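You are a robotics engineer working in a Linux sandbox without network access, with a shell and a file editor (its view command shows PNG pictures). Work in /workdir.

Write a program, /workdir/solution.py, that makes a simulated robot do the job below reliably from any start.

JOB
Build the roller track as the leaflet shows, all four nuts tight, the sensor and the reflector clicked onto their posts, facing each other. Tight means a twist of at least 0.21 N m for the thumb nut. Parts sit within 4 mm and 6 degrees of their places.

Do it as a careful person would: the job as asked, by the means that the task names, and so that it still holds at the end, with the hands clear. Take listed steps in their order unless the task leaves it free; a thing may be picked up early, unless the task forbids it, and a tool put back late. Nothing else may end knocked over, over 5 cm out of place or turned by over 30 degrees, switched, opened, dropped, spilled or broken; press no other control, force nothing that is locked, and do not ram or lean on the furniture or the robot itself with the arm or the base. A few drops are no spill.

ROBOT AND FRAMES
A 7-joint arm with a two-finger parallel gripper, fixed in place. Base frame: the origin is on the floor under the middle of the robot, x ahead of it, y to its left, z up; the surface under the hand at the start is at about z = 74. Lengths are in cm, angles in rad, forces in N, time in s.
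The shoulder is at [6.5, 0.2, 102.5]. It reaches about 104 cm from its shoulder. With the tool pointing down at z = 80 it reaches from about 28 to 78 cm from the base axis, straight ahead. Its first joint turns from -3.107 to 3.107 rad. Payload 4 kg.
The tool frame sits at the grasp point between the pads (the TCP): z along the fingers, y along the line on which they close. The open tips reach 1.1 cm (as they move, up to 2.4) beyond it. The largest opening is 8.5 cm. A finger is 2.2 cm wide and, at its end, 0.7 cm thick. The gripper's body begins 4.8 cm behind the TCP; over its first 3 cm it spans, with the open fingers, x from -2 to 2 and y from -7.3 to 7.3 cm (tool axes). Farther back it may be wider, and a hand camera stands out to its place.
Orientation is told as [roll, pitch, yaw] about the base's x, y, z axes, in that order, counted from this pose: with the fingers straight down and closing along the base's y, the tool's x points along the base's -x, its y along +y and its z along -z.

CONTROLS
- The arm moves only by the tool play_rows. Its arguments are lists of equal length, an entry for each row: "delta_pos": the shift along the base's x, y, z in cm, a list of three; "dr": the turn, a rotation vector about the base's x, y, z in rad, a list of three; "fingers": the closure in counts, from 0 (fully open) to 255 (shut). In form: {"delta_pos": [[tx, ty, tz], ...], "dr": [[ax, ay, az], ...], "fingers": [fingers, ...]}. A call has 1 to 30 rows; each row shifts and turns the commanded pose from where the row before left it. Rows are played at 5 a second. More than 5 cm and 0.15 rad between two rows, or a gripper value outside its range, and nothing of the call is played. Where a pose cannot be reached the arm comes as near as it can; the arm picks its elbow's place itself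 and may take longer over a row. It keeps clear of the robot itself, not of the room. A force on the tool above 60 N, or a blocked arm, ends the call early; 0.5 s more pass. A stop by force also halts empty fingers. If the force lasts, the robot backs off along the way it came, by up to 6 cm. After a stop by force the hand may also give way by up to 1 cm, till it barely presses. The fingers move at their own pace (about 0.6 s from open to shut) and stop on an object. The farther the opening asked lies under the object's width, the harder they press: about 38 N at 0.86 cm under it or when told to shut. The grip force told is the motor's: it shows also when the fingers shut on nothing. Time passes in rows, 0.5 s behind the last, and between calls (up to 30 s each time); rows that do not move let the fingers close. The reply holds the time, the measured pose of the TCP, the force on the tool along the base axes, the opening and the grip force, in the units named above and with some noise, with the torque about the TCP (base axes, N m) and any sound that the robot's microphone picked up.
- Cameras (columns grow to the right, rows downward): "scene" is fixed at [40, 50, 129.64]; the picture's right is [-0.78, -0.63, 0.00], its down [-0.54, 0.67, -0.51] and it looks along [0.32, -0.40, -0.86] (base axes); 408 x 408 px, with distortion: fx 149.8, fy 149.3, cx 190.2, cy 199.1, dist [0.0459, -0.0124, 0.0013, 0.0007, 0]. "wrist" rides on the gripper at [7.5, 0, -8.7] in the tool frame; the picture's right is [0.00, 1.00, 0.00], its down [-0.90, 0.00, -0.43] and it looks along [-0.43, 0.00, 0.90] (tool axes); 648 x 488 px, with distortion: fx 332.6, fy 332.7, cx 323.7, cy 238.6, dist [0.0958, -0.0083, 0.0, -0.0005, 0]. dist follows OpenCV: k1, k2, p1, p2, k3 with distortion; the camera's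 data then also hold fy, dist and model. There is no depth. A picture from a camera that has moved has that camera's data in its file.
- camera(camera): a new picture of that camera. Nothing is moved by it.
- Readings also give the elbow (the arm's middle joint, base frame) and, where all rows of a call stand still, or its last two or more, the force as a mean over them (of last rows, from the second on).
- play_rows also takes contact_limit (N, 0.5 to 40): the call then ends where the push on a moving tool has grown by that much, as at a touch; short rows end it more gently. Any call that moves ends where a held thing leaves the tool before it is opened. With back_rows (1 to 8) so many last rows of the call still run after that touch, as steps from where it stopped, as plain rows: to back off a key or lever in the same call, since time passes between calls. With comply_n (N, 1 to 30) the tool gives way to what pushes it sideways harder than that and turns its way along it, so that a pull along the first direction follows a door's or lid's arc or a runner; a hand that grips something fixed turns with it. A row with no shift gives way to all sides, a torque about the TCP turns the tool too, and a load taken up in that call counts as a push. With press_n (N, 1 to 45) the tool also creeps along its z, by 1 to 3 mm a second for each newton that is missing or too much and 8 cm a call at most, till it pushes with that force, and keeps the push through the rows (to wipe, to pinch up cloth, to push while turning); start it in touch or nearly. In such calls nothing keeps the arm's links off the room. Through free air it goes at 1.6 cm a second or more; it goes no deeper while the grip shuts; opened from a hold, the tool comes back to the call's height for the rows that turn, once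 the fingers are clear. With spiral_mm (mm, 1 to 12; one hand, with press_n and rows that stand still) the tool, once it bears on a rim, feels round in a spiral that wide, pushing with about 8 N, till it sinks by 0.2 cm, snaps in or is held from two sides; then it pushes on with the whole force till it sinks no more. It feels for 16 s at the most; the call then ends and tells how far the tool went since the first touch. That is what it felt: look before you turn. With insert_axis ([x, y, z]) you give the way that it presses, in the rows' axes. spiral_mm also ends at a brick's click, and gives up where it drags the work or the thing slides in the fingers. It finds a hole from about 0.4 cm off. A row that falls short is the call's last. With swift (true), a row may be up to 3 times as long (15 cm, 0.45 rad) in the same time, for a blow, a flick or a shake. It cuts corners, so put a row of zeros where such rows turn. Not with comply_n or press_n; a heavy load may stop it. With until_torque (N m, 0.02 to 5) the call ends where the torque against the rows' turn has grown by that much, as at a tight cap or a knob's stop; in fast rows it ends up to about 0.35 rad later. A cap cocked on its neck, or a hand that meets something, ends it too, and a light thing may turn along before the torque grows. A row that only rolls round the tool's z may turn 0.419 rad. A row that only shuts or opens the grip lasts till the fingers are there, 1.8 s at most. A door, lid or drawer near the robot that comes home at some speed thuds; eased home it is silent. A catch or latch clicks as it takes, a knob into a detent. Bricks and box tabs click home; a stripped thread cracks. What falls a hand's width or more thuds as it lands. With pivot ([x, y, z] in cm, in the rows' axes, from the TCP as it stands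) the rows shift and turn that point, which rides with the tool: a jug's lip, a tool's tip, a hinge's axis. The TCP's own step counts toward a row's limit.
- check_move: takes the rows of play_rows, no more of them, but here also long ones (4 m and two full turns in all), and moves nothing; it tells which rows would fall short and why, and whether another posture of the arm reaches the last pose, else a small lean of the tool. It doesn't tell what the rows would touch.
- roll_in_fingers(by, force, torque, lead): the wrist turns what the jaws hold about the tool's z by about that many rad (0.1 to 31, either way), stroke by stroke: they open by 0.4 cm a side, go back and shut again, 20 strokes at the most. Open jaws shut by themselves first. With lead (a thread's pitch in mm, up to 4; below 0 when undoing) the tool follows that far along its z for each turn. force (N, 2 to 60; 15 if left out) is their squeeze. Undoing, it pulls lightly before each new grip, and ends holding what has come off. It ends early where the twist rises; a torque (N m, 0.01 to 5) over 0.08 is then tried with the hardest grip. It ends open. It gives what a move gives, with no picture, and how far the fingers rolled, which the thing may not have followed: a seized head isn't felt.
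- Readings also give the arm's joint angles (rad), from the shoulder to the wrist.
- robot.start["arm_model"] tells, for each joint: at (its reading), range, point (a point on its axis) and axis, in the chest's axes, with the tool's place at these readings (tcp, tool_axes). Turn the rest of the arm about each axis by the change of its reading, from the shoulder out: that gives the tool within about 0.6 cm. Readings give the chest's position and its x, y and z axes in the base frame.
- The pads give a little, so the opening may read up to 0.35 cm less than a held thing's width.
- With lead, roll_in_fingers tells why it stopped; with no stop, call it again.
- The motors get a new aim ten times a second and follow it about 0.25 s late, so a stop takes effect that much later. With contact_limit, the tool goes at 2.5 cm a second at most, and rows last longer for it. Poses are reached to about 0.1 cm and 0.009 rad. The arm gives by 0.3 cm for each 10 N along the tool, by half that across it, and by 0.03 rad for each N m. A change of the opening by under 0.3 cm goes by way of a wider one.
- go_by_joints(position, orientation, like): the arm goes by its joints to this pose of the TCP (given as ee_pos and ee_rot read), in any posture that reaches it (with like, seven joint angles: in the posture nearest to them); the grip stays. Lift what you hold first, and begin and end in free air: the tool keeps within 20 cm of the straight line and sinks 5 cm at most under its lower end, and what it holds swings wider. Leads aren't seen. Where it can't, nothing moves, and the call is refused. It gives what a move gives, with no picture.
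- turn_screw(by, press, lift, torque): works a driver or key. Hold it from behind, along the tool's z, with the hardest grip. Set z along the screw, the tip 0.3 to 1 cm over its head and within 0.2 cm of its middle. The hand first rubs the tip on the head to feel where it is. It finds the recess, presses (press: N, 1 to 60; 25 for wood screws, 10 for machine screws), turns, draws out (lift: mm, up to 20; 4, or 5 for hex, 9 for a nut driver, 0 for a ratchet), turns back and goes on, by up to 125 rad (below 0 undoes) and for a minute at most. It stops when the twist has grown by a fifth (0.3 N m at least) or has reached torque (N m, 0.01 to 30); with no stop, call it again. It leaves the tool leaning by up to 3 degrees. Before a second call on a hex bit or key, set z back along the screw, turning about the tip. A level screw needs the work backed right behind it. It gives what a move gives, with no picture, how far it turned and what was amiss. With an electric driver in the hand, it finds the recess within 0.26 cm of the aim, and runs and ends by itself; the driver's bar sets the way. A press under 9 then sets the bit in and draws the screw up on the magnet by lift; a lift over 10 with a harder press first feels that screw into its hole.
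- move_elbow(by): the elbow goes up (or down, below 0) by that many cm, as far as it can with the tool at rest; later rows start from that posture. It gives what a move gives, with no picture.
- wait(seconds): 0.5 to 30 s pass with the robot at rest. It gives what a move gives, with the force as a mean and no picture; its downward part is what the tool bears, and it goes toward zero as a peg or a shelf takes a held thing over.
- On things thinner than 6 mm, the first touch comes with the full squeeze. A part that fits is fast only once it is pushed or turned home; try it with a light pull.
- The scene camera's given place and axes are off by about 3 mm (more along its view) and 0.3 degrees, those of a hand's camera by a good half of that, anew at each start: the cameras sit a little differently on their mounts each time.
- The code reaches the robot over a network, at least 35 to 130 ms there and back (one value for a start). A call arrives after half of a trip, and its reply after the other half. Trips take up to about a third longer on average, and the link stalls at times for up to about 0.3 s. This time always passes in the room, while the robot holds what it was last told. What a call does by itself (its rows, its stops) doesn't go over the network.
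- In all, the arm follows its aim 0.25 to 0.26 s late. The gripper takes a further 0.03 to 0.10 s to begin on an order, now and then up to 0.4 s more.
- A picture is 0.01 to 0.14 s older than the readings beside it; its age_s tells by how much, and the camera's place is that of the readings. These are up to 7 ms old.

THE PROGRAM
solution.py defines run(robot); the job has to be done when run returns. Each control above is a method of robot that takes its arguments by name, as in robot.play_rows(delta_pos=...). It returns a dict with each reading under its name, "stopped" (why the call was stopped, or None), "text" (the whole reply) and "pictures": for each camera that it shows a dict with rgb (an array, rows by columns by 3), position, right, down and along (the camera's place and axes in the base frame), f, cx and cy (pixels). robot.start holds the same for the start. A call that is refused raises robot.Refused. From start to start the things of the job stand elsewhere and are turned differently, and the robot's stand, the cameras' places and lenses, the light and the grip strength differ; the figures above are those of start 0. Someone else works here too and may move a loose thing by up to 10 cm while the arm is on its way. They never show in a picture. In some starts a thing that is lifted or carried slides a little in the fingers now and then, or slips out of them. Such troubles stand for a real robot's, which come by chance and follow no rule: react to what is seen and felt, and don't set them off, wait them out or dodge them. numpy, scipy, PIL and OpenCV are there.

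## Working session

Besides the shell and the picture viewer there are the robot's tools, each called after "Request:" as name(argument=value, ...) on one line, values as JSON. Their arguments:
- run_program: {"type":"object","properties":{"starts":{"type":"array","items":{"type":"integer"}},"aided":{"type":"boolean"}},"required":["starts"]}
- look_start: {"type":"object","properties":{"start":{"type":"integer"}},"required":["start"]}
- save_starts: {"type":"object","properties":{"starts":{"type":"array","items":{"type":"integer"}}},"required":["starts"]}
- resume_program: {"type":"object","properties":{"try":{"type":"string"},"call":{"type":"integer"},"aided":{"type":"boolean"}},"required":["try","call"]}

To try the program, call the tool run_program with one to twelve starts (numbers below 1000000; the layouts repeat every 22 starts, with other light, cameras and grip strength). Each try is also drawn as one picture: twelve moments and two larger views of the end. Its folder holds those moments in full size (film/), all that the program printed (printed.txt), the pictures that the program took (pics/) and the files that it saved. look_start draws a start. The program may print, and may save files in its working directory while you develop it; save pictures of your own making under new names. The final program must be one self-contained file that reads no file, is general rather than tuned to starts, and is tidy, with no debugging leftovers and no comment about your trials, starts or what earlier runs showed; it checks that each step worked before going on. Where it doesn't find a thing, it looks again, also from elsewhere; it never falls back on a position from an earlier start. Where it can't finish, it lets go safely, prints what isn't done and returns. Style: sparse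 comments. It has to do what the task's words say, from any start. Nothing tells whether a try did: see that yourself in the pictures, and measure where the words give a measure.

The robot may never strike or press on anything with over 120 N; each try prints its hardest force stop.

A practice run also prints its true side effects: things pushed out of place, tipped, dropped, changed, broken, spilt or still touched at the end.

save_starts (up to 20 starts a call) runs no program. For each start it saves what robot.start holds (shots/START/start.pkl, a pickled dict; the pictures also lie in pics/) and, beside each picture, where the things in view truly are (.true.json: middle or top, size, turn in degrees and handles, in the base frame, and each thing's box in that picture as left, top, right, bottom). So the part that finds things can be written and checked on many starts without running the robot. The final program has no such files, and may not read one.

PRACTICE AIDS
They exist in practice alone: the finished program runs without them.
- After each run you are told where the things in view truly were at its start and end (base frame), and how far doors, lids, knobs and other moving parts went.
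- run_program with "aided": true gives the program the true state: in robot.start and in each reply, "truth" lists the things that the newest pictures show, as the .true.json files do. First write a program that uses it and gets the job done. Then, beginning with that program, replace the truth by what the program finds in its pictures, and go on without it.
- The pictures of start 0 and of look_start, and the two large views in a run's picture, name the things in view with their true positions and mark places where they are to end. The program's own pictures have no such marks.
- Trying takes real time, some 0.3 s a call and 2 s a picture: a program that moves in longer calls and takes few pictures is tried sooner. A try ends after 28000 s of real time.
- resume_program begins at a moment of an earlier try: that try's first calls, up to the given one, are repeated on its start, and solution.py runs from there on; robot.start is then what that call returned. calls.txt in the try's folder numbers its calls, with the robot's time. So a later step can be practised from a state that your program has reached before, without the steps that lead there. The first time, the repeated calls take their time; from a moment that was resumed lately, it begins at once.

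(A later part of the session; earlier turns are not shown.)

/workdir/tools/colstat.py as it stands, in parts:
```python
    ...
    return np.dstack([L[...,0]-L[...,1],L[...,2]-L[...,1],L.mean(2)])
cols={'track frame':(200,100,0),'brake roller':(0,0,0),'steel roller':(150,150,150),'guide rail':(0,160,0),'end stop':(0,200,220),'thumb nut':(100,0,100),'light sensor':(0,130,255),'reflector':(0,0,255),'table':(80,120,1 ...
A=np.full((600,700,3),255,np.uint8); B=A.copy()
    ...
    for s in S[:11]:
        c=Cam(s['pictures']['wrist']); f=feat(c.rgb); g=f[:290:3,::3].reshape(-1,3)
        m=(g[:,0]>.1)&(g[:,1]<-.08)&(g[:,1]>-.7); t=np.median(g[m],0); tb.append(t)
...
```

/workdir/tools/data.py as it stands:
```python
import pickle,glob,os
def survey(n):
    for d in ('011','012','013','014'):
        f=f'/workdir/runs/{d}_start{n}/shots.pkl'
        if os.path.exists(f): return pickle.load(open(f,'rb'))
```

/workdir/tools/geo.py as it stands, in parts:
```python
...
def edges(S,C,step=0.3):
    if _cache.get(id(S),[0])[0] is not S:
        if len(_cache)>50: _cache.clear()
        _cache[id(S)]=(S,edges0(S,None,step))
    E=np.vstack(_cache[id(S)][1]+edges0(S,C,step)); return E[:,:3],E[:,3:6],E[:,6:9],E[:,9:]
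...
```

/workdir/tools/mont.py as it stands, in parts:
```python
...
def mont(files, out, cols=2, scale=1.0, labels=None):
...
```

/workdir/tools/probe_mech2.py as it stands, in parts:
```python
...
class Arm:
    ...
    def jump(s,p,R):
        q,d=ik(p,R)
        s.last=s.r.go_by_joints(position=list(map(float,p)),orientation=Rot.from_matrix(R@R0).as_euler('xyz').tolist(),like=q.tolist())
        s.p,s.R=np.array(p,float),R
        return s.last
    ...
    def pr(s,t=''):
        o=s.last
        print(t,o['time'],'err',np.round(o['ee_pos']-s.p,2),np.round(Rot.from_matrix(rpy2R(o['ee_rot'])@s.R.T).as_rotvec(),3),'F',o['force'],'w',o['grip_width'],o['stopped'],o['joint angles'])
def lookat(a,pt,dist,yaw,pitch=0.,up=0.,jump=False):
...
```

View /workdir/view/a.png

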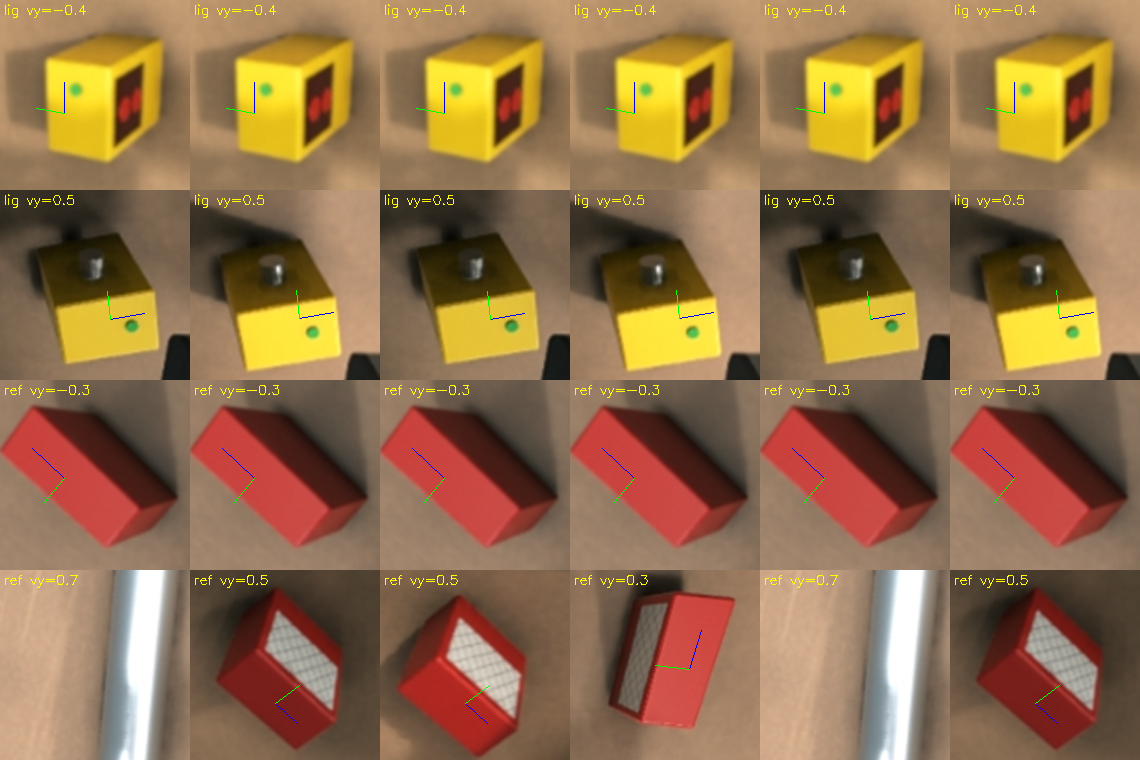

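```bash
cd /workdir; python3 - <<'E'
import sys; sys.path.insert(0,'tools')
from data import *
seen={}
for n in range(13):
    for s in survey(n):
        for t in s['truth']:
            if t['name'] not in [x['name'] for x in s['truth0']]: seen.setdefault(t['name'],{})[n]=t
for k,v in seen.items():
    print(k,{a:b for a,b in list(v.values())[0].items() if a!='box'}); print('  ',{n:(t['centre'][:2],t['yaw']) for n,t in v.items()})
E
mkdir -p src && cat > src/a_geometry.py <<'E'
"""Builds the roller track of the leaflet. Lengths in cm, angles in rad; poses are 4x4 matrices."""
import itertools

import cv2
import numpy as np
from numpy import pi
from numpy.linalg import inv, norm
from scipy.spatial.transform import Rotation

PALE, DARK, BLUE, YELLOW, RED, GREEN = range(6)
X, Y, Z = np.eye(3)


# ---------------------------------------------------------------- geometry

def shift(x=0, y=0, z=0):
    pose = np.eye(4)
    pose[:3, 3] = x, y, z
    return pose


def turn(x=0, y=0, z=0):
    pose = np.eye(4)
    pose[:3, :3] = cv2.Rodrigues(np.array([x, y, z], float))[0]
    return pose


def nudge(step):
    return shift(*step[:3]) @ turn(*step[3:])


def apply(pose, points):
    return points @ pose[:3, :3].T + pose[:3, 3]


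def rotation_vector(pose):
    return Rotation.from_matrix(pose[:3, :3]).as_rotvec()


def heading(vector):
    return np.arctan2(vector[1], vector[0])


def wrap(angle):
    return (angle + pi) % (2 * pi) - pi


def ramp(value, low, high):
    return np.clip((value - low) / (high - low), 0, 1)


class Solid:
    """A box, or a round rod if an axis is given. A mark is only drawn on a face."""

    def __init__(self, colour, centre, size, axis=None, mark=False):
        self.colour, self.mark, self.round = colour, mark, axis is not None
        self.centre, self.half = np.array(centre, float), np.array(size, float) / 2
        u, v, w = np.roll(np.eye(3), -1 - (axis if self.round else int(np.argmin(size))), axis=0)
        sides = 4 if not self.round else 24 if self.half @ u > 0.5 else 12
        angles = 2 * pi / sides * np.arange(sides)[:, None]
        normals = np.cos(angles) * u + np.sin(angles) * v
        ring = normals + np.roll(normals, 1, axis=0)
        ring = self.half * (ring / norm(ring[0]) * 1.005 if self.round else ring)
        low, high = self.centre + ring - self.half * w, self.centre + ring + self.half * w
        self.corners = np.vstack([low, high])
        self.normals = np.vstack([normals, -w, w])
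        self.levels = (self.corners @ self.normals.T).max(axis=0)
        self.edges = []
        for i in range(sides):
            j = (i + 1) % sides
            self.edges += [(low[i], low[j], normals[i], -w, False), (high[i], high[j], normals[i], w, False)]
            if not mark:
                self.edges.append((low[i], high[i], normals[i - 1], normals[i], self.round))

    def contains(self, points):
        return (points @ self.normals.T < self.levels).all(axis=1)


class Shape:
    """A rigid thing made of solids; the first one gives its main colour."""

    def __init__(self, name, *solids):
        self.name, self.solids, self.colour = name, solids, solids[0].colour
        self.bulk = [solid for solid in solids if not solid.mark]
        self.corners = np.vstack([solid.corners for solid in self.bulk])
        self.normals = np.vstack([solid.normals for solid in self.bulk])
        self.levels = np.concatenate([solid.levels for solid in self.bulk])
        self.first_face = np.cumsum([0] + [len(solid.levels) for solid in self.bulk[:-1]])
        rows = []
        for solid in solids:
            for a, b, n1, n2, smooth in solid.edges:
                count = max(1, int(norm(b - a) / 0.4))
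                points = a + (b - a) * ((np.arange(count) + 0.5) / count)[:, None]
                for other in self.bulk:
                    if other is not solid and not solid.mark:
                        for side in (n1 + n2, n1 - n2, n2 - n1):
                            points = points[~other.contains(points + 0.02 * side)]
                rows += [np.r_[p, (b - a) / norm(b - a), n1, n2, smooth, solid.mark, solid.colour] for p in points]
        self.edges = np.array(rows)

    def hides(self, points, eye):
        rays = (eye - points) @ self.normals.T + 1e-9
        reach = (self.levels - 0.03 - points @ self.normals.T) / rays
        enter = np.maximum.reduceat(np.where(rays < 0, reach, 0), self.first_face, axis=1)
        leave = np.minimum.reduceat(np.where(rays > 0, reach, 1), self.first_face, axis=1)
        return (leave > np.maximum(enter, 0)).any(axis=1)

    def outline(self, eye):
        """Edge points seen from the eye: point, tangent, outward way, colour, whether on the silhouette."""
        points, tangent, n1, n2 = self.edges[:, :12].reshape(-1, 4, 3).transpose(1, 0, 2)
        smooth, mark = self.edges[:, 12:14].T > 0
        sight = eye - points
        sight /= norm(sight, axis=1)[:, None]
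        c1, c2 = (sight * n1).sum(axis=1), (sight * n2).sum(axis=1)
        rim = (c1 > 0) != (c2 > 0)
        shown = np.where(mark, c2 > 0.2, rim | (~smooth & (np.minimum(c1, c2) > 0.15)))
        shown &= norm(np.cross(sight, tangent), axis=1) > 0.2
        shown[shown] = ~self.hides(points[shown], eye)
        outward = np.where(mark[:, None], n1, n1 + n2)
        return points[shown], tangent[shown], outward[shown], self.edges[shown, 14].astype(int), (rim | mark)[shown]

    def distance(self, points):
        """Roughly how far outside the shape each point lies."""
        return np.min([(abs(points - solid.centre) - solid.half).max(axis=-1) for solid in self.bulk], axis=0)


class Thing:
    def __init__(self, shape, pose, quality=1.0):
        self.shape, self.pose, self.quality = shape, pose, quality

    @property
    def place(self):
        return self.pose[:3, 3]

    def distance(self, points):
        return self.shape.distance(apply(inv(self.pose), points))


E
cat > src/b_parts.py <<'E'
# ---------------------------------------------------------------- the kit

# Frame axes: x towards the end stop, y towards the yellow post, z up from the bench.
SLOTS = -13.9 + 5.0 * np.arange(6)
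BRAKE_SLOT = 4
STOP_SLOT = 14.4
STUDS = (-11.4, 8.6)
POST_X, POST_Y, POST_TOP = 0.6, 12.4, 6.78
BAR_Y, BAR_TOP, STUD_TOP = 9.0, 5.35, 8.9


def frame_shape():
    solids = []
    cuts = np.r_[-16.4, np.add.outer(SLOTS, (-0.55, 0.55)).ravel(), STOP_SLOT - 0.5, STOP_SLOT + 0.5, 16.4]
    for side, colour in ((1, YELLOW), (-1, RED)):
        y = side * BAR_Y
        solids.append(Solid(BLUE, (0, y, 2.17), (32.8, 2.6, 4.34)))
        solids += [Solid(BLUE, ((a + b) / 2, y, BAR_TOP - 0.6), (b - a, 2.6, 1.2)) for a, b in cuts.reshape(-1, 2)]
        solids += [Solid(PALE, (x, y, 7), (0.58, 0.58, 3.7), 2) for x in STUDS]
        solids.append(Solid(colour, (POST_X, side * POST_Y, POST_TOP - 2.1), (1.6, 1.6, 4.2)))
        solids.append(Solid(PALE, (POST_X, side * POST_Y, 7.2), (0.8, 0.8, 1.2)))
        solids.append(Solid(PALE, (side * 12 - 1.4, 0, 1.07), (3, 15.6, 2.14)))
    return Shape('frame', *solids)


def roller_shape(name, colour):
    return Shape(name, Solid(colour, (0, 0, 0), (15, 2.5, 2.5), 0), Solid(PALE, (0, 0, 0), (18.2, 0.8, 0.8), 0))


FRAME = frame_shape()
STEEL = roller_shape('steel roller', PALE)
BRAKE = roller_shape('brake roller', DARK)
STOP = Shape('end stop', Solid(YELLOW, (0, 0, 0), (15, 1.8, 5.5)), Solid(YELLOW, (0, 0, -1.55), (18.4, 0.6, 2.4)))
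RAIL = Shape('guide rail', Solid(PALE, (0, 0, 0), (29, 2.4, 2.2)),
             *[Solid(DARK, (x, 0, 0), (0.8, 0.8, 2.2), 2, mark=True) for x in (-10, 10)])
NUT = Shape('thumb nut', Solid(DARK, (0, 0, 0.17), (2.75, 2.75, 1.1), 2),
            Solid(DARK, (0, 0, -0.6), (1.8, 1.8, 0.55), 2),
            Solid(YELLOW, (0, 0, 0.78), (1.6, 1.6, 0.18), 2),
            Solid(DARK, (0, 0, 0), (0.65, 0.65, 1.74), 2, mark=True))
SENSOR = Shape('light sensor', Solid(YELLOW, (0, 0, 0), (3, 2.2, 4.2)),
               Solid(DARK, (0, 1.4, 0.9), (0.7, 0.8, 0.7), 1),
               Solid(DARK, (0, -1.1, 0.6), (2.3, 0.02, 2.3), mark=True),
               Solid(GREEN, (0.7, 0.15, 2.12), (0.4, 0.4, 0.1), 2, mark=True))
REFLECTOR = Shape('reflector', Solid(RED, (0, 0, 0), (3.6, 1.8, 4.2)),
                  Solid(PALE, (0, 0.9, 0.5), (3, 0.02, 2.6), mark=True))


E
cat > src/c_vision.py <<'E'
# ---------------------------------------------------------------- pictures

def finger_reach(width):
    """How far the finger tips stand beyond the TCP at this opening."""
    return np.sqrt(5.715 ** 2 - (width / 2 - 0.5) ** 2) - 3.2 - 0.1


def gripper_pieces(width):
    """Corner points of the convex pieces of the gripper, in tool axes."""
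    y, z = width / 2, finger_reach(width)
    outlines = ((1.1, ((y, z), (y + 0.75, z), (y + 0.75, z - 3.8), (y, z - 3.8))),
                (1.1, ((y + 0.5, z - 0.9), (y + 1.1, z - 1.3), (y + 1.7, z - 3.8), (y + 0.5, z - 3.8))),
                (1.9, ((y + 0.15, z - 4), (y + 1.5, z - 3.8), (y + 3.1, z - 4.7), (6.9, -7.5), (0.7, -8))),
                (3.7, ((0, -6.6), (4.3, -6.6), (4.3, -13), (0, -13))))
    return [np.array([(x, side * a, b) for x in (-half, half) for a, b in outline])
            for side in (-1, 1) for half, outline in outlines]


class Lens:
    """What holds for all pictures of the hand camera: its error of mounting and the bench's hue."""

    def __init__(self):
        self.mount = np.eye(4)
        self.bench_hue = None


class Picture:
    def __init__(self, data, lens, tool, width):
        self.lens, self.tool = lens, tool
        u, _, v = np.linalg.svd(np.c_[data['right'], data['down'], data['along']])
        self.told_pose = shift(*data['position'])
        self.told_pose[:3, :3] = u @ v
        self.focal = np.array([data['f'], data.get('fy', data['f'])])
        self.middle = np.array([data['cx'], data['cy']])
        self.distortion = data.get('dist', np.zeros(5))
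        self.rgb = cv2.GaussianBlur(np.asarray(data['rgb'], np.float32), (0, 0), 0.7)
        self.size = np.array(self.rgb.shape[1::-1])
        self.gripper = [apply(tool, piece) for piece in gripper_pieces(width)]
        self.free = self.unmasked(self.gripper, 9)
        self.tints = self.classify()

    @property
    def pose(self):
        return self.told_pose @ self.lens.mount

    def classify(self):
        """Share of each colour class in each pixel, judged against the bench."""
        logs = np.log(self.rgb + 6)
        red, blue, light = logs[..., 0] - logs[..., 1], logs[..., 2] - logs[..., 1], logs.mean(axis=2)
        if self.lens.bench_hue is None:
            warm = self.free & (red - blue > 0.25) & (blue > -0.6) & (red < 0.5)
            self.lens.bench_hue = np.median(red[warm]), np.median(blue[warm])
        red, blue = red - self.lens.bench_hue[0], blue - self.lens.bench_hue[1]
        bench = self.free & (np.hypot(red, blue) < 0.08)
        light = light - np.percentile(light[bench if bench.mean() > 0.02 else self.free], 60)
        cool = (blue - red) / 2
        grey = ramp(cool, 0.08, 0.15) * ramp(cool, 0.36, 0.29)
        tints = (grey * ramp(light, -0.8, -0.3),
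                 ramp(cool, 0.04, 0.14) * ramp(cool, 0.42, 0.34) * ramp(light, -0.1, -0.5),
                 ramp(cool, 0.28, 0.35) * ramp(blue, 0.1, 0.2),
                 ramp(blue, -0.15, -0.45) * ramp(abs(red + 0.05), 0.45, 0.3),
                 ramp(red, 0.15, 0.4),
                 ramp(red, -0.25, -0.45) * ramp(blue, 0.15, 0))
        return (255 * np.array(tints)).astype(np.uint8)

    def project(self, points):
        q = apply(inv(self.pose), points)
        x, y = np.moveaxis(np.clip(q[..., :2] / np.maximum(q[..., 2:], 0.05), -1.6, 1.6), -1, 0)
        k1, k2, p1, p2, k3 = self.distortion
        r = x * x + y * y
        gain = 1 + r * (k1 + r * (k2 + r * k3))
        bent = x * gain + 2 * p1 * x * y + p2 * (r + 2 * x * x), y * gain + p1 * (r + 2 * y * y) + 2 * p2 * x * y
        return np.stack(bent, axis=-1) * self.focal + self.middle

    def unmasked(self, pieces, margin):
        """The pixels that none of these convex pieces covers."""
        mask = np.zeros(self.size[::-1], np.uint8)
        for corners in pieces:
            pairs = np.array(list(itertools.combinations(corners[::1 + len(corners) // 20], 2)))
            dense = np.concatenate([pairs[:, 0] + s * (pairs[:, 1] - pairs[:, 0]) for s in (0, 0.3, 0.7, 1)])
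            cv2.fillConvexPoly(mask, cv2.convexHull(np.int32(self.project(dense).round())), 1)
        mask[[0, -1]] = mask[:, [0, -1]] = 1
        return cv2.dilate(mask, np.ones((margin, margin), np.uint8)) == 0

    def at(self, image, pixels):
        column, row = np.moveaxis(np.clip(pixels + 0.5, 0, self.size - 1).astype(int), -1, 0)
        return image[..., row, column]

    def edge_samples(self, shape, pose, others):
        """Where the shape's edges fall, and how they move with its pose and with the camera's mount."""
        camera = self.pose
        eye = camera[:3, 3]
        local, tangent, outward, colour, rim = shape.outline(apply(inv(pose), eye))
        points = apply(pose, local)
        pixels = self.project(points)
        keep = self.at(self.free, pixels)
        for other in others:
            back = inv(other.pose)
            keep[keep] = ~other.shape.hides(apply(back, points[keep]), apply(back, eye))
        local, tangent, outward, colour, rim, points, pixels = (
            a[keep] for a in (local, tangent, outward, colour, rim, points, pixels))
        slopes = np.stack([(self.project(points + 0.01 * axis) - pixels) / 0.01 for axis in pose[:3, :3].T], axis=2)
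        normal = np.einsum('nij,nj->ni', slopes, tangent)[:, ::-1] * (1, -1)
        normal /= norm(normal, axis=1)[:, None]
        normal *= np.where(np.einsum('ni,nij,nj->n', normal, slopes, outward) < 0, -1, 1)[:, None]
        pull = np.einsum('ni,nij->nj', normal, slopes)
        push = -pull @ pose[:3, :3].T @ camera[:3, :3]
        jacobian = np.c_[pull, np.cross(local, pull), push, np.cross(apply(inv(camera), points), push)]
        return pixels, normal, colour, rim, jacobian

    def edge_scores(self, pixels, normal, colour, rim, span):
        """Along each normal, in half pixels: how well an edge there suits the colour, and its exact offset."""
        offsets = np.arange(-2 * span - 6, 2 * span + 7) / 2
        spots = (pixels[:, None] + offsets[:, None] * normal[:, None]).astype(np.float32)
        rgb = cv2.remap(self.rgb, spots, None, cv2.INTER_CUBIC, borderMode=cv2.BORDER_REPLICATE)
        slope = norm(rgb[:, 7:-3] - rgb[:, 3:-7], axis=2)
        before, slope, after = slope[:, :-2], slope[:, 1:-1], slope[:, 2:]
        peak = (slope > before) & (slope >= after) & self.at(self.free, spots[:, 6:-6])
        exact = offsets[6:-6] + 0.25 * (before - after) / np.minimum(before - 2 * slope + after, -1e-3)
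        column, row = np.moveaxis(np.clip(spots + 0.5, 0, self.size - 1).astype(int), -1, 0)
        tint = self.tints[colour[:, None], row, column] / 255
        inner, outer = np.maximum(tint[:, :-12], tint[:, 3:-9]), np.minimum(tint[:, 12:], tint[:, 9:-3])
        suits = np.where(rim[:, None], (0.25 + 0.75 * inner) * (1 - 0.6 * outer), 0.1 + 0.25 * (inner + outer))
        contrast = ramp((slope - 3) / (rgb[:, 6:-6].mean(axis=2) + 30), 0, 0.2)
        return peak * contrast * suits, exact


def fit(shape, pose, pictures, spread, others=(), mount_spread=(0,) * 6):
    """Moves the shape, within the spread along and about its own axes, until its edges lie on the pictures'."""
    spread = np.r_[spread, mount_spread]
    rng = np.random.default_rng(0)
    moved = np.zeros(12)
    for search in (1, 0.25, 0, 0):
        samples = [(picture, *picture.edge_samples(shape, pose, others)) for picture in pictures]
        samples = [sample for sample in samples if len(sample[1])]
        if sum(len(sample[1]) for sample in samples) < 12:
            return Thing(shape, pose, 0.0)
        jacobian = np.vstack([sample[5] for sample in samples]) * spread
        span = int(np.clip(2 * search * np.percentile(norm(jacobian, axis=1), 95), 3, 45))
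        scores, exact = map(np.vstack, zip(*[sample[0].edge_scores(*sample[1:5], span) for sample in samples]))
        step = coarse_step(scores, jacobian, moved, search, rng) if search else np.zeros(12)
        for width in (1.5, 1.0, 0.7, 0.7):
            misses = exact - (jacobian @ step)[:, None]
            weights = scores / (1 + (misses / width) ** 2) ** 2
            best = np.arange(len(scores)), weights.argmax(axis=1)
            weighted = jacobian.T * weights[best] * 0.5
            step += np.linalg.solve(weighted @ jacobian + np.eye(12), weighted @ misses[best] - moved - step)
        moved += step
        pose = pose @ nudge((step * spread)[:6])
        pictures[0].lens.mount = pictures[0].lens.mount @ nudge((step * spread)[6:])
    found = (scores * ramp(abs(misses), 2, 1)).max(axis=1)
    colours, rim = (np.concatenate([sample[k] for sample in samples]) for k in (3, 4))
    weights = np.where(rim, 1, 0.3) / np.sqrt(np.bincount(colours)[colours])
    return Thing(shape, pose, float(found @ weights / weights.sum()))


def coarse_step(scores, jacobian, moved, search, rng):
    """Cross-entropy search for the step that brings most edge points onto good edges."""
    chosen = slice(None, None, 1 + len(scores) // 500)
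    scores, jacobian = scores[chosen].astype(np.float32), jacobian[chosen]
    middle, rows = scores.shape[1] // 2, np.arange(len(scores))
    steps = search * rng.standard_normal((500, 12))
    for share in (0.12, 0.08, 0.05, 0.03, 0.02):
        blur = max(2.0, share * middle)
        soft = cv2.GaussianBlur(scores, (2 * int(3 * blur) + 1, 1), blur, borderType=cv2.BORDER_CONSTANT)
        soft = np.minimum(soft * blur * 2.5, cv2.dilate(scores, np.ones((1, 2 * int(3 * blur) + 1))))
        columns = np.clip(middle + 0.5 + 2 * steps @ jacobian.T, 0, 2 * middle).astype(int)
        merit = soft[rows, columns].mean(axis=1) - 0.002 * ((steps + moved) ** 2).sum(axis=1)
        elite = steps[np.argsort(-merit)[:30]]
        mixes = rng.integers(0, 30, (2, 270))
        steps = np.vstack([elite, elite[mixes[0] // 2] + 0.5 * rng.standard_normal((270, 1)) * (
            elite[mixes[1]] - elite[mixes[0]]) + 0.3 * elite.std(axis=0) * rng.standard_normal((270, 12))])
    return elite[0]


E
cat > tools/lib.py <<'E'
import sys,glob,types,os
sys.path.insert(0,'/workdir/tools')
from data import *; from mont import mont
exec(compile(''.join(open(f).read() for f in sorted(glob.glob('/workdir/src/*.py'))),'/workdir/view/all.py','exec'))
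open('/workdir/view/all.py','w').write(''.join(open(f).read() for f in sorted(glob.glob('/workdir/src/*.py'))))
import time,json,pickle
def toolof(st):
    T=shift(*st['ee_pos']); T[:3,:3]=Rotation.from_euler('xyz',st['ee_rot']).as_matrix()@np.diag([-1.,1,-1]); return T
def pic(s,lens):
    p=Picture(s['pictures']['wrist'],lens,toolof(s['state']),s['state']['grip_width']); p.raw=s['pictures']['wrist']['rgb']; p.tag=s.get('tag'); p.truth=s.get('truth'); return p
SH_={s.name:s for s in (STEEL,BRAKE,STOP,RAIL,NUT,SENSOR,REFLECTOR)}; SH_['track frame']=FRAME
def tthing(t):
    n=t['name']; T=shift(*t['centre'])@turn(z=np.radians(t['yaw']))
    if n=='track frame': T[2,3]=74
    if n=='end stop': T=T@turn(z=pi/2)
    if n=='light sensor': T=T@shift(y=-.33)
    return Thing(SH_[n],T)
def draw(p,things,s=1,crop=None,mask=False):
    im=cv2.resize(np.uint8(getattr(p,'raw',p.rgb))[...,::-1],None,fx=s,fy=s,interpolation=cv2.INTER_CUBIC); U=[]
    if mask:
        for c in cv2.findContours(np.uint8(p.free),cv2.RETR_LIST,cv2.CHAIN_APPROX_NONE)[0]: cv2.polylines(im,[np.int32(c*s)],True,(255,0,255))
    for t in things:
        px,_,_,rim,_=p.edge_samples(t.shape,t.pose,[o for o in things if o is not t]); U.append(px)
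        for a,r in zip(px,rim): cv2.circle(im,tuple(int(v) for v in((a+.5)*s-.5).round()),int(s>1.5),(0,255,0) if r else (0,0,255),-1)
    if crop and len(U[0]):
        a=np.maximum((U[0].min(0)-crop)*s,0).astype(int); b=((U[0].max(0)+crop)*s).astype(int); im=im[a[1]:b[1],a[0]:b[0]]
    return im
E
python3 - <<'E'
import sys; sys.path.insert(0,'tools')
from lib import *
S=pickle.load(open('runs/010_start0/shots.pkl','rb')); L=Lens(); S0=survey(0); S1=survey(10)
t=time.time(); P=[pic(s,L) for s in (S0[1],S[0],S[14],S[17],S[30])]; print(time.time()-t); P.append(pic(S1[1],Lens()))
mont([draw(p,[],1,mask=True) for p in P],'view/a.png',3,.85)
print([round(finger_reach(w),2) for w in (8.5,4,2.5,0)])
E
```

```text
roller rest {'name': 'roller rest', 'centre': [65.5, -26.0, 75.2], 'size': [11.4, 31.6, 2.4], 'yaw': -96.0, 'tilt': 0, 'foot_top_z': [74.0, 76.4]}
   {3: ([65.5, -26.0], -96.0), 4: ([59.7, -32.5], -91.0), 5: ([65.1, -25.9], -93.0), 9: ([50.4, -29.3], -103.0)}
roller track leaflet {'name': 'roller track leaflet', 'centre': [96.7, 9.4, 87.3], 'size': [42.0, 19.3, 26.5], 'yaw': -92.0, 'tilt': 0, 'foot_top_z': [74.0, 100.5]}
   {3: ([96.7, 9.4], -92.0), 4: ([92.7, 5.4], -91.0), 5: ([96.2, 6.0], -94.0), 9: ([86.2, 10.4], -74.0)}
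0.3271951675415039
[np.float64(1.01), np.float64(2.21), np.float64(2.37), np.float64(2.39)]
```

View /workdir/view/a.png

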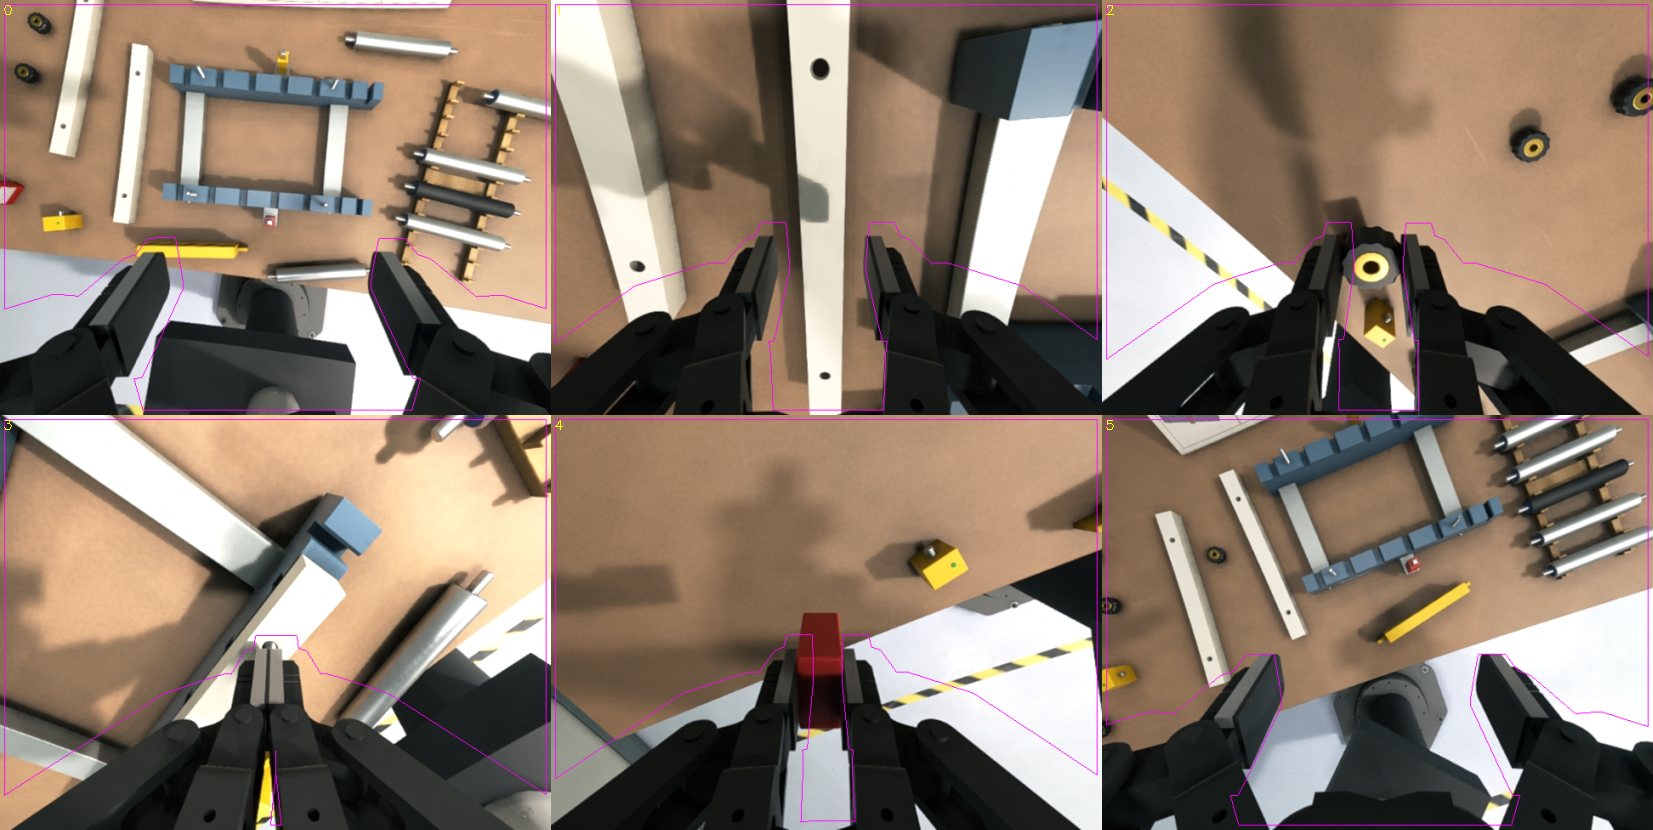

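```bash
cd /workdir && python3 - <<'E'
s=open('src/c_vision.py').read()
s=s.replace("""        self.mount = np.eye(4)
        self.bench_hue = None
""","""        self.mount = np.eye(4)
        self.margin = 31
        self.bench_hue = None
""").replace("""        self.gripper = [apply(tool, piece) for piece in gripper_pieces(width)]
        self.free = self.unmasked(self.gripper, 9)
""","""        self.free = self.unmasked([apply(tool, piece) for piece in gripper_pieces(width)], lens.margin)
""").replace("- 3.2 - 0.1","- 3.27")
s+='''def candidates(shape, pictures, known, bench, centre, radius):
    """Poses at which the shape's footprint best matches its colour in a top view made from the pictures."""
    cell = 0.5
    line = np.arange(-radius, radius + cell, cell)
    height = bench + shape.rest + (shape.solids[0].centre[2] if shape is not LEAFLET else 1)
    grid = np.stack(np.broadcast_arrays(centre[0] + line, centre[1] + line[:, None], height), axis=2)
    covers = [apply(thing.pose, solid.corners) for thing in known for solid in thing.shape.bulk]
    total, views = np.zeros((2, *grid.shape[:2]), np.float32)
    for picture in pictures:
        pixels = picture.project(grid)
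        tint = picture.tints[shape.colour]
        if shape is NUT:
            tint = np.maximum(tint, picture.tints[YELLOW])
        seen = picture.at(picture.free & picture.unmasked(covers, 3), pixels)
        total += seen * picture.at(cv2.blur(tint, (3, 3)), pixels) / 255
        views += seen
    top_view = total / np.maximum(views, 1)
    reach = int(norm(shape.corners[:, :2], axis=1).max() / cell) + 4
    offsets = np.arange(-reach, reach + 1) * cell
    plane = np.stack(np.broadcast_arrays(offsets, offsets[:, None], 0), axis=2)
    footprint = [solid for solid in shape.bulk if solid.colour == shape.colour][:None if shape is FRAME else 1]
    best, best_yaw = np.zeros((2, *top_view.shape))
    for yaw in np.linspace(0, pi, 1 if shape is NUT else 3 * reach // 2, endpoint=False):
        local = apply(turn(z=-yaw), plane)
        outside = np.min([(abs(local - s.centre) - s.half)[..., :2].max(axis=2) for s in footprint], axis=0)
        inner, ring = ramp(outside, 0.1, -0.4), ramp(outside, 0.3, 0.8) * ramp(outside, 1.8, 1.3)
        response = cv2.filter2D(top_view, -1, inner / inner.sum() - ring / ring.sum(), borderType=cv2.BORDER_CONSTANT)
        best_yaw[response > best] = yaw
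        best = np.maximum(best, response)
    while best.max() > 0.25:
        peak = np.unravel_index(best.argmax(), best.shape)
        pose = shift(*grid[peak][:2], bench + shape.rest) @ turn(z=best_yaw[peak])
        yield pose
        half = abs(shape.corners).max(axis=0)
        best[(abs(apply(inv(pose), grid))[..., :2] < (0.8 * half[0] + 1, half[1] + 1)).all(axis=2)] = 0


def refit(shape, pose, pictures, others, turns=1, slack=1.0):
    """The best fit of a resting thing near this pose, tried in several turns about its upright."""
    spread = slack * np.array(shape.spread)
    tries = [fit(shape, pose @ turn(z=2 * pi * k / turns), pictures, spread, others) for k in range(turns)]
    return max(tries, key=lambda thing: thing.quality)


def detect(shape, count, pictures, known, bench, centre, radius):
    found = []
    for pose in itertools.islice(candidates(shape, pictures, known, bench, centre, radius), count + 4):
        thing = refit(shape, pose, pictures, known, shape.turns)
        if thing.quality > GOOD_FIT and all(other.distance(thing.place) > 0.5 for other in found + list(known)):
            found.append(thing)
    return sorted(found, key=lambda thing: -thing.quality)[:count]


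'''
open('src/c_vision.py','w').write(s)
s=open('src/a_geometry.py').read()
s=s.replace('''    """A rigid thing made of solids; the first one gives its main colour."""

    def __init__(self, name, *solids):
        self.name, self.solids, self.colour = name, solids, solids[0].colour
''','''    """A rigid thing made of solids; the first one gives its main colour.

    rest: height of its origin on the bench; spread: how far off a rough pose may be;
    turns: how many turns about its upright look alike from above without being so.
    """

    def __init__(self, name, solids, rest, spread=(0.6, 0.6, 0.03, 0, 0, 0.04), turns=1):
        self.name, self.solids, self.colour = name, solids, solids[0].colour
        self.rest, self.spread, self.turns = rest, spread, turns
''')
open('src/a_geometry.py','w').write(s)
s=open('src/b_parts.py').read()
s=s[:s.index("    return Shape('frame'")]+'''    return Shape('frame', solids, 0, turns=2)


def roller_shape(name, colour):
    solids = [Solid(colour, (0, 0, 0), (15, 2.5, 2.5), 0), Solid(PALE, (0, 0, 0), (18.2, 0.8, 0.8), 0)]
    return Shape(name, solids, 1.8, (0.8, 0.5, 0.6, 0, 0.06, 0.04))


FRAME = frame_shape()
STEEL = roller_shape('steel roller', PALE)
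BRAKE = roller_shape('brake roller', DARK)
STOP = Shape('end stop', [Solid(YELLOW, (0, 0, 0), (15, 1.8, 5.5)),
                          Solid(YELLOW, (0, 0, -1.55), (18.4, 0.6, 2.4))], 2.75)
RAIL = Shape('guide rail', [Solid(PALE, (0, 0, 0), (29, 2.4, 2.2)),
                            Solid(DARK, (-10, 0, 0), (0.8, 0.8, 2.2), 2, mark=True),
                            Solid(DARK, (10, 0, 0), (0.8, 0.8, 2.2), 2, mark=True)], 1.1)
NUT = Shape('thumb nut', [Solid(DARK, (0, 0, 0.17), (2.75, 2.75, 1.1), 2),
                          Solid(DARK, (0, 0, -0.6), (1.8, 1.8, 0.55), 2),
                          Solid(YELLOW, (0, 0, 0.78), (1.6, 1.6, 0.18), 2),
                          Solid(DARK, (0, 0, 0), (0.65, 0.65, 1.74), 2, mark=True)], 0.87, (0.5, 0.5, 0.03, 0, 0, 0))
SENSOR = Shape('light sensor', [Solid(YELLOW, (0, 0, 0), (3, 2.2, 4.2)),
                                Solid(DARK, (0, 1.4, 0.9), (0.7, 0.8, 0.7), 1),
                                Solid(DARK, (0, -1.1, 0.6), (2.3, 0.02, 2.3), mark=True),
                                Solid(GREEN, (0.7, 0.15, 2.12), (0.4, 0.4, 0.1), 2, mark=True)],
               2.1, (0.5, 0.5, 0.03, 0, 0, 0.25), 4)
REFLECTOR = Shape('reflector', [Solid(RED, (0, 0, 0), (3.6, 1.8, 4.2)),
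                                Solid(PALE, (0, 0.9, 0.5), (3, 0.02, 2.6), mark=True)],
                  2.1, (0.5, 0.5, 0.03, 0, 0, 0.25), 4)
LEAFLET = Shape('leaflet', [Solid(PALE, (0, 0.2, 14.85), (42, 0.4, 29.7))], 0)
GOOD_FIT = 0.3


'''
open('src/b_parts.py','w').write(s)
E
cat > tools/t_frame.py <<'E'
from lib import *
for n in eval(sys.argv[1]):
    S=survey(n); L=Lens(); t0=time.time(); P=[pic(s,L) for s in S[:11]]; t1=time.time()
    T=[tthing(t) for t in S[0]['truth0']]; F0=T[0]
    f=detect(FRAME,1,P[1:2],[],74,(40,0),80)[0]; q0=f.quality; t2=time.time()
    f=fit(FRAME,f.pose,[P[1]]+P[7:11],(.3,.3,.1,0,0,.01),mount_spread=(.15,.15,.15,.003,.003,.003)); t3=time.time()
    m1=L.mount.copy()
    g=fit(FRAME,f.pose,P,(.1,.1,.3,0,0,.005),mount_spread=(.1,.1,.15,.003,.003,.003))
    e=inv(F0.pose)@f.pose; e2=inv(F0.pose)@g.pose
    print(n,'q %.2f %.2f'%(q0,f.quality),e[:3,3].round(2),'%.3f'%rotation_vector(e)[2],m1[:3,3].round(2),rotation_vector(m1).round(3),'|',e2[:3,3].round(2),L.mount[:3,3].round(2),(inv(P[1].tool)@P[1].told_pose)[:3,3].round(1),'t %.1f %.1f %.1f'%(t1-t0,t2-t1,t3-t2))
    pickle.dump((f.pose,m1),open(f'view/cal{n}.pkl','wb'))
E
cd tools && python3 t_frame.py "range(13)"
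```

```text
0 q 0.74 0.66 [-0.11 -0.11 -0.02] 0.004 [ 0.22 -0.18 -0.04] [-0.002  0.002  0.   ] | [-0.12 -0.11 -0.03] [ 0.23 -0.18 -0.04] [ 7.5 -0.  -8.7] t 1.0 4.0 0.4Traceback (most recent call last):
  File "/workdir/tools/t_frame.py", line 11, in <module>
    pickle.dump((f.pose,m1),open(f'view/cal{n}.pkl','wb'))
                            ~~~~^^^^^^^^^^^^^^^^^^^^^^^^^
FileNotFoundError: [Errno 2] No such file or directory: 'view/cal0.pkl'
```

```bash
cd /workdir && python3 tools/t_frame.py "range(13)"
```

```text
0 q 0.74 0.66 [-0.11 -0.11 -0.02] 0.004 [ 0.22 -0.18 -0.04] [-0.002  0.002  0.   ] | [-0.12 -0.11 -0.03] [ 0.23 -0.18 -0.04] [ 7.5 -0.  -8.7] t 1.3 5.9 1.1
1 q 0.67 0.62 [ 0.1  -0.02  0.06] 0.011 [0.01 0.17 0.09] [ 0.    -0.001 -0.002] | [ 0.1  -0.02  0.06] [0.04 0.19 0.1 ] [ 7.5  0.1 -8.7] t 0.8 8.7 0.8
2 q 0.72 0.66 [ 0.07  0.   -0.04] 0.008 [-0.01 -0.07 -0.14] [-0.    -0.001 -0.003] | [ 0.04 -0.04  0.05] [ 0.04 -0.04 -0.21] [ 7.4 -0.  -8.7] t 0.6 6.2 0.8
3 q 0.62 0.63 [-0.01  0.    0.1 ] 0.004 [-0.11  0.04 -0.04] [ 0.    -0.     0.003] | [-0.01  0.    0.08] [-0.1   0.05 -0.01] [ 7.5  0.1 -8.7] t 0.6 4.8 1.0
4 q 0.66 0.67 [-0.03 -0.09  0.01] 0.002 [ 0.14 -0.06 -0.18] [0.001 0.001 0.   ] | [-0.04 -0.09  0.02] [ 0.19 -0.03 -0.2 ] [ 7.5  0.  -8.6] t 0.9 4.9 0.5
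5 q 0.67 0.64 [ 0.   -0.04  0.01] -0.005 [-0.11 -0.04 -0.1 ] [-0.001  0.001  0.001] | [ 0.01 -0.04 -0.02] [-0.08 -0.06 -0.08] [ 7.5 -0.  -8.6] t 0.5 3.9 0.6
6 q 0.79 0.68 [ 0.02 -0.05  0.06] 0.002 [-0.01 -0.04  0.05] [-0.002  0.     0.   ] | [ 0.03 -0.06  0.07] [-0.03  0.    0.05] [ 7.5  0.  -8.7] t 0.7 8.1 1.7
7 q 0.68 0.61 [ 0.12 -0.02 -0.06] 0.006 [ 0.18 -0.    0.02] [ 0.     0.    -0.001] | [ 0.12 -0.02 -0.03] [ 0.15  0.02 -0.01] [ 7.4  0.1 -8.7] t 0.9 3.7 0.5
8 q 0.66 0.64 [-0.06  0.06 -0.03] 0.000 [ 0.14  0.03 -0.14] [-0.005  0.002  0.003] | [-0.05  0.06 -0.05] [ 0.17  0.01 -0.12] [ 7.5 -0.1 -8.7] t 0.7 3.6 0.6
9 q 0.71 0.64 [ 0.08 -0.08 -0.06] -0.003 [-0.02  0.01 -0.13] [-0.003 -0.002 -0.001] | [ 0.08 -0.08 -0.07] [ 0.    0.03 -0.13] [ 7.4 -0.  -8.8] t 0.6 3.6 0.6
10 q 0.63 0.60 [-0.06 -0.03 -0.14] 0.009 [-0.05  0.1  -0.31] [-0.004 -0.002  0.   ] | [-0.01 -0.06 -0.13] [-0.15  0.14 -0.3 ] [ 7.5  0.1 -8.7] t 1.0 4.5 1.0
11 q 0.63 0.65 [ 0.08  0.03 -0.04] -0.003 [ 0.21 -0.01 -0.17] [-0.002 -0.    -0.003] | [0.08 0.03 0.03] [ 0.27  0.04 -0.23] [ 7.5  0.1 -8.7] t 1.5 5.5 1.3
12 q 0.74 0.67 [0.04 0.04 0.15] -0.003 [0.12 0.19 0.01] [-0.001  0.001  0.   ] | [0.04 0.05 0.17] [0.21 0.27 0.01] [ 7.5 -0.  -8.7] t 0.6 3.3 0.6
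```

```bash
cd /workdir && cat > tools/t_dims.py <<'E'
from lib import *
R=[]
for n in (0,1,3,4,5,6,7,8,9,10,11,12):
    S=survey(n); L=Lens(); pose,L.mount=pickle.load(open(f'view/cal{n}.pkl','rb')); L.margin=15; P=[pic(s,L) for s in S[:12]]
    pose[2,3]=74
    for k in range(2): f=fit(FRAME,pose,[P[1]]+P[7:11],(.1,.1,0,0,0,.005),mount_spread=(.1,.1,.1,.002,.002,.002)); pose=f.pose
    pickle.dump((f.pose,L.mount),open(f'view/cal{n}.pkl','wb'))
    row=[]
    for i,s in enumerate(FRAME.solids):
        sh=Shape('s',[s],0); oth=[Thing(Shape('o',[o for o in FRAME.solids if o is not s],0),f.pose)] if n==0 else None
        if n==0: globals().setdefault('OT',[]).append(oth[0].shape)
        g=fit(sh,f.pose,P[7:12],(.1,.1,.1,0,0,0),[Thing(OT[i],f.pose)]); row.append((inv(f.pose)@g.pose)[:3,3])
    R.append(row)
    if n in(3,4,5,9):
        t=[t for s in S for t in s['truth'] if 'leaflet' in t['name']][0]
        T=shift(*t['centre'][:2],74)@turn(z=np.radians(t['yaw']))@shift(y=-9.65)@turn(x=-.48)
        g=fit(LEAFLET,T,P[3:7]+P[11:],(1,2,.5,.1,0,.03)); e=inv(shift(*t['centre'][:2],74)@turn(z=np.radians(t['yaw'])))@g.pose
        print('leaflet',g.quality,e[:3,3].round(2),rotation_vector(e).round(3))
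        if n==9: mont([draw(p,[g,f]) for p in (P[4],P[5])],'view/a.png',2,1)
R=np.array(R)
for i,s in enumerate(FRAME.solids): print(s.colour,s.centre.round(2),np.median(R[:,i],0).round(2),R[:,i].std(0).round(2))
E
python3 tools/t_dims.py
```

```text
leaflet 0.9396094160438485 [ 0.06 -9.59  0.56] [-0.522  0.001  0.004]
leaflet 0.9477337791151182 [ 0.09 -9.57  0.48] [-0.526  0.002  0.007]
leaflet 0.9330117651891284 [ 0.05 -9.69  0.52] [-0.53   0.001  0.006]
leaflet 0.9729385997672783 [ 0.06 -9.71  0.4 ] [-0.509  0.     0.001]
2 [0.   9.   2.17] [-0.02  0.07  0.16] [0.02 0.04 0.12]
2 [-15.42   9.     4.75] [-0.01  0.01 -0.  ] [0.01 0.01 0.01]
2 [-11.4    9.     4.75] [ 0.06  0.01 -0.02] [0.03 0.01 0.01]
2 [-6.4   9.    4.75] [ 0.06  0.01 -0.01] [0.06 0.01 0.02]
2 [-1.4   9.    4.75] [ 0.06  0.01 -0.01] [0.06 0.01 0.02]
2 [3.6  9.   4.75] [ 0.04  0.   -0.02] [0.05 0.01 0.02]
2 [8.6  9.   4.75] [ 0.02 -0.   -0.02] [0.05 0.01 0.02]
2 [12.78  9.    4.75] [ 0.06 -0.   -0.01] [0.05 0.01 0.02]
2 [15.65  9.    4.75] [0.   0.   0.01] [0.02 0.01 0.02]
0 [-11.4   9.    7. ] [-0.02  0.1  -0.05] [0.03 0.02 0.02]
0 [8.6 9.  7. ] [-0.03  0.05 -0.02] [0.03 0.02 0.02]
3 [ 0.6  12.4   4.68] [ 0.01 -0.01 -0.02] [0.02 0.01 0.02]
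0 [ 0.6 12.4  7.2] [-0.    0.01  0.  ] [0.02 0.01 0.01]
0 [10.6   0.    1.07] [ 0.    0.   -0.03] [0.06 0.   0.11]
2 [ 0.   -9.    2.17] [-0.01 -0.02  0.02] [0.03 0.05 0.14]
2 [-15.42  -9.     4.75] [-0.03 -0.    0.  ] [0.02 0.01 0.01]
2 [-11.4   -9.     4.75] [ 0.05 -0.01 -0.01] [0.03 0.02 0.02]
2 [-6.4  -9.    4.75] [ 0.06 -0.   -0.  ] [0.06 0.01 0.01]
2 [-1.4  -9.    4.75] [ 0.05 -0.    0.  ] [0.06 0.01 0.02]
2 [ 3.6  -9.    4.75] [ 0.03 -0.01  0.  ] [0.05 0.01 0.02]
2 [ 8.6  -9.    4.75] [ 0.03 -0.   -0.  ] [0.06 0.01 0.01]
2 [12.78 -9.    4.75] [ 0.06 -0.02  0.01] [0.05 0.01 0.01]
2 [15.65 -9.    4.75] [-0.   -0.02  0.02] [0.04 0.01 0.01]
0 [-11.4  -9.    7. ] [ 0.02 -0.07 -0.02] [0.02 0.02 0.01]
0 [ 8.6 -9.   7. ] [-0.03 -0.08 -0.01] [0.04 0.03 0.02]
4 [  0.6  -12.4    4.68] [ 0.01  0.   -0.  ] [0.02 0.03 0.02]
0 [  0.6 -12.4   7.2] [-0.02 -0.01  0.01] [0.03 0.02 0.01]
0 [-13.4    0.     1.07] [0.01 0.   0.  ] [0.02 0.   0.04]
```

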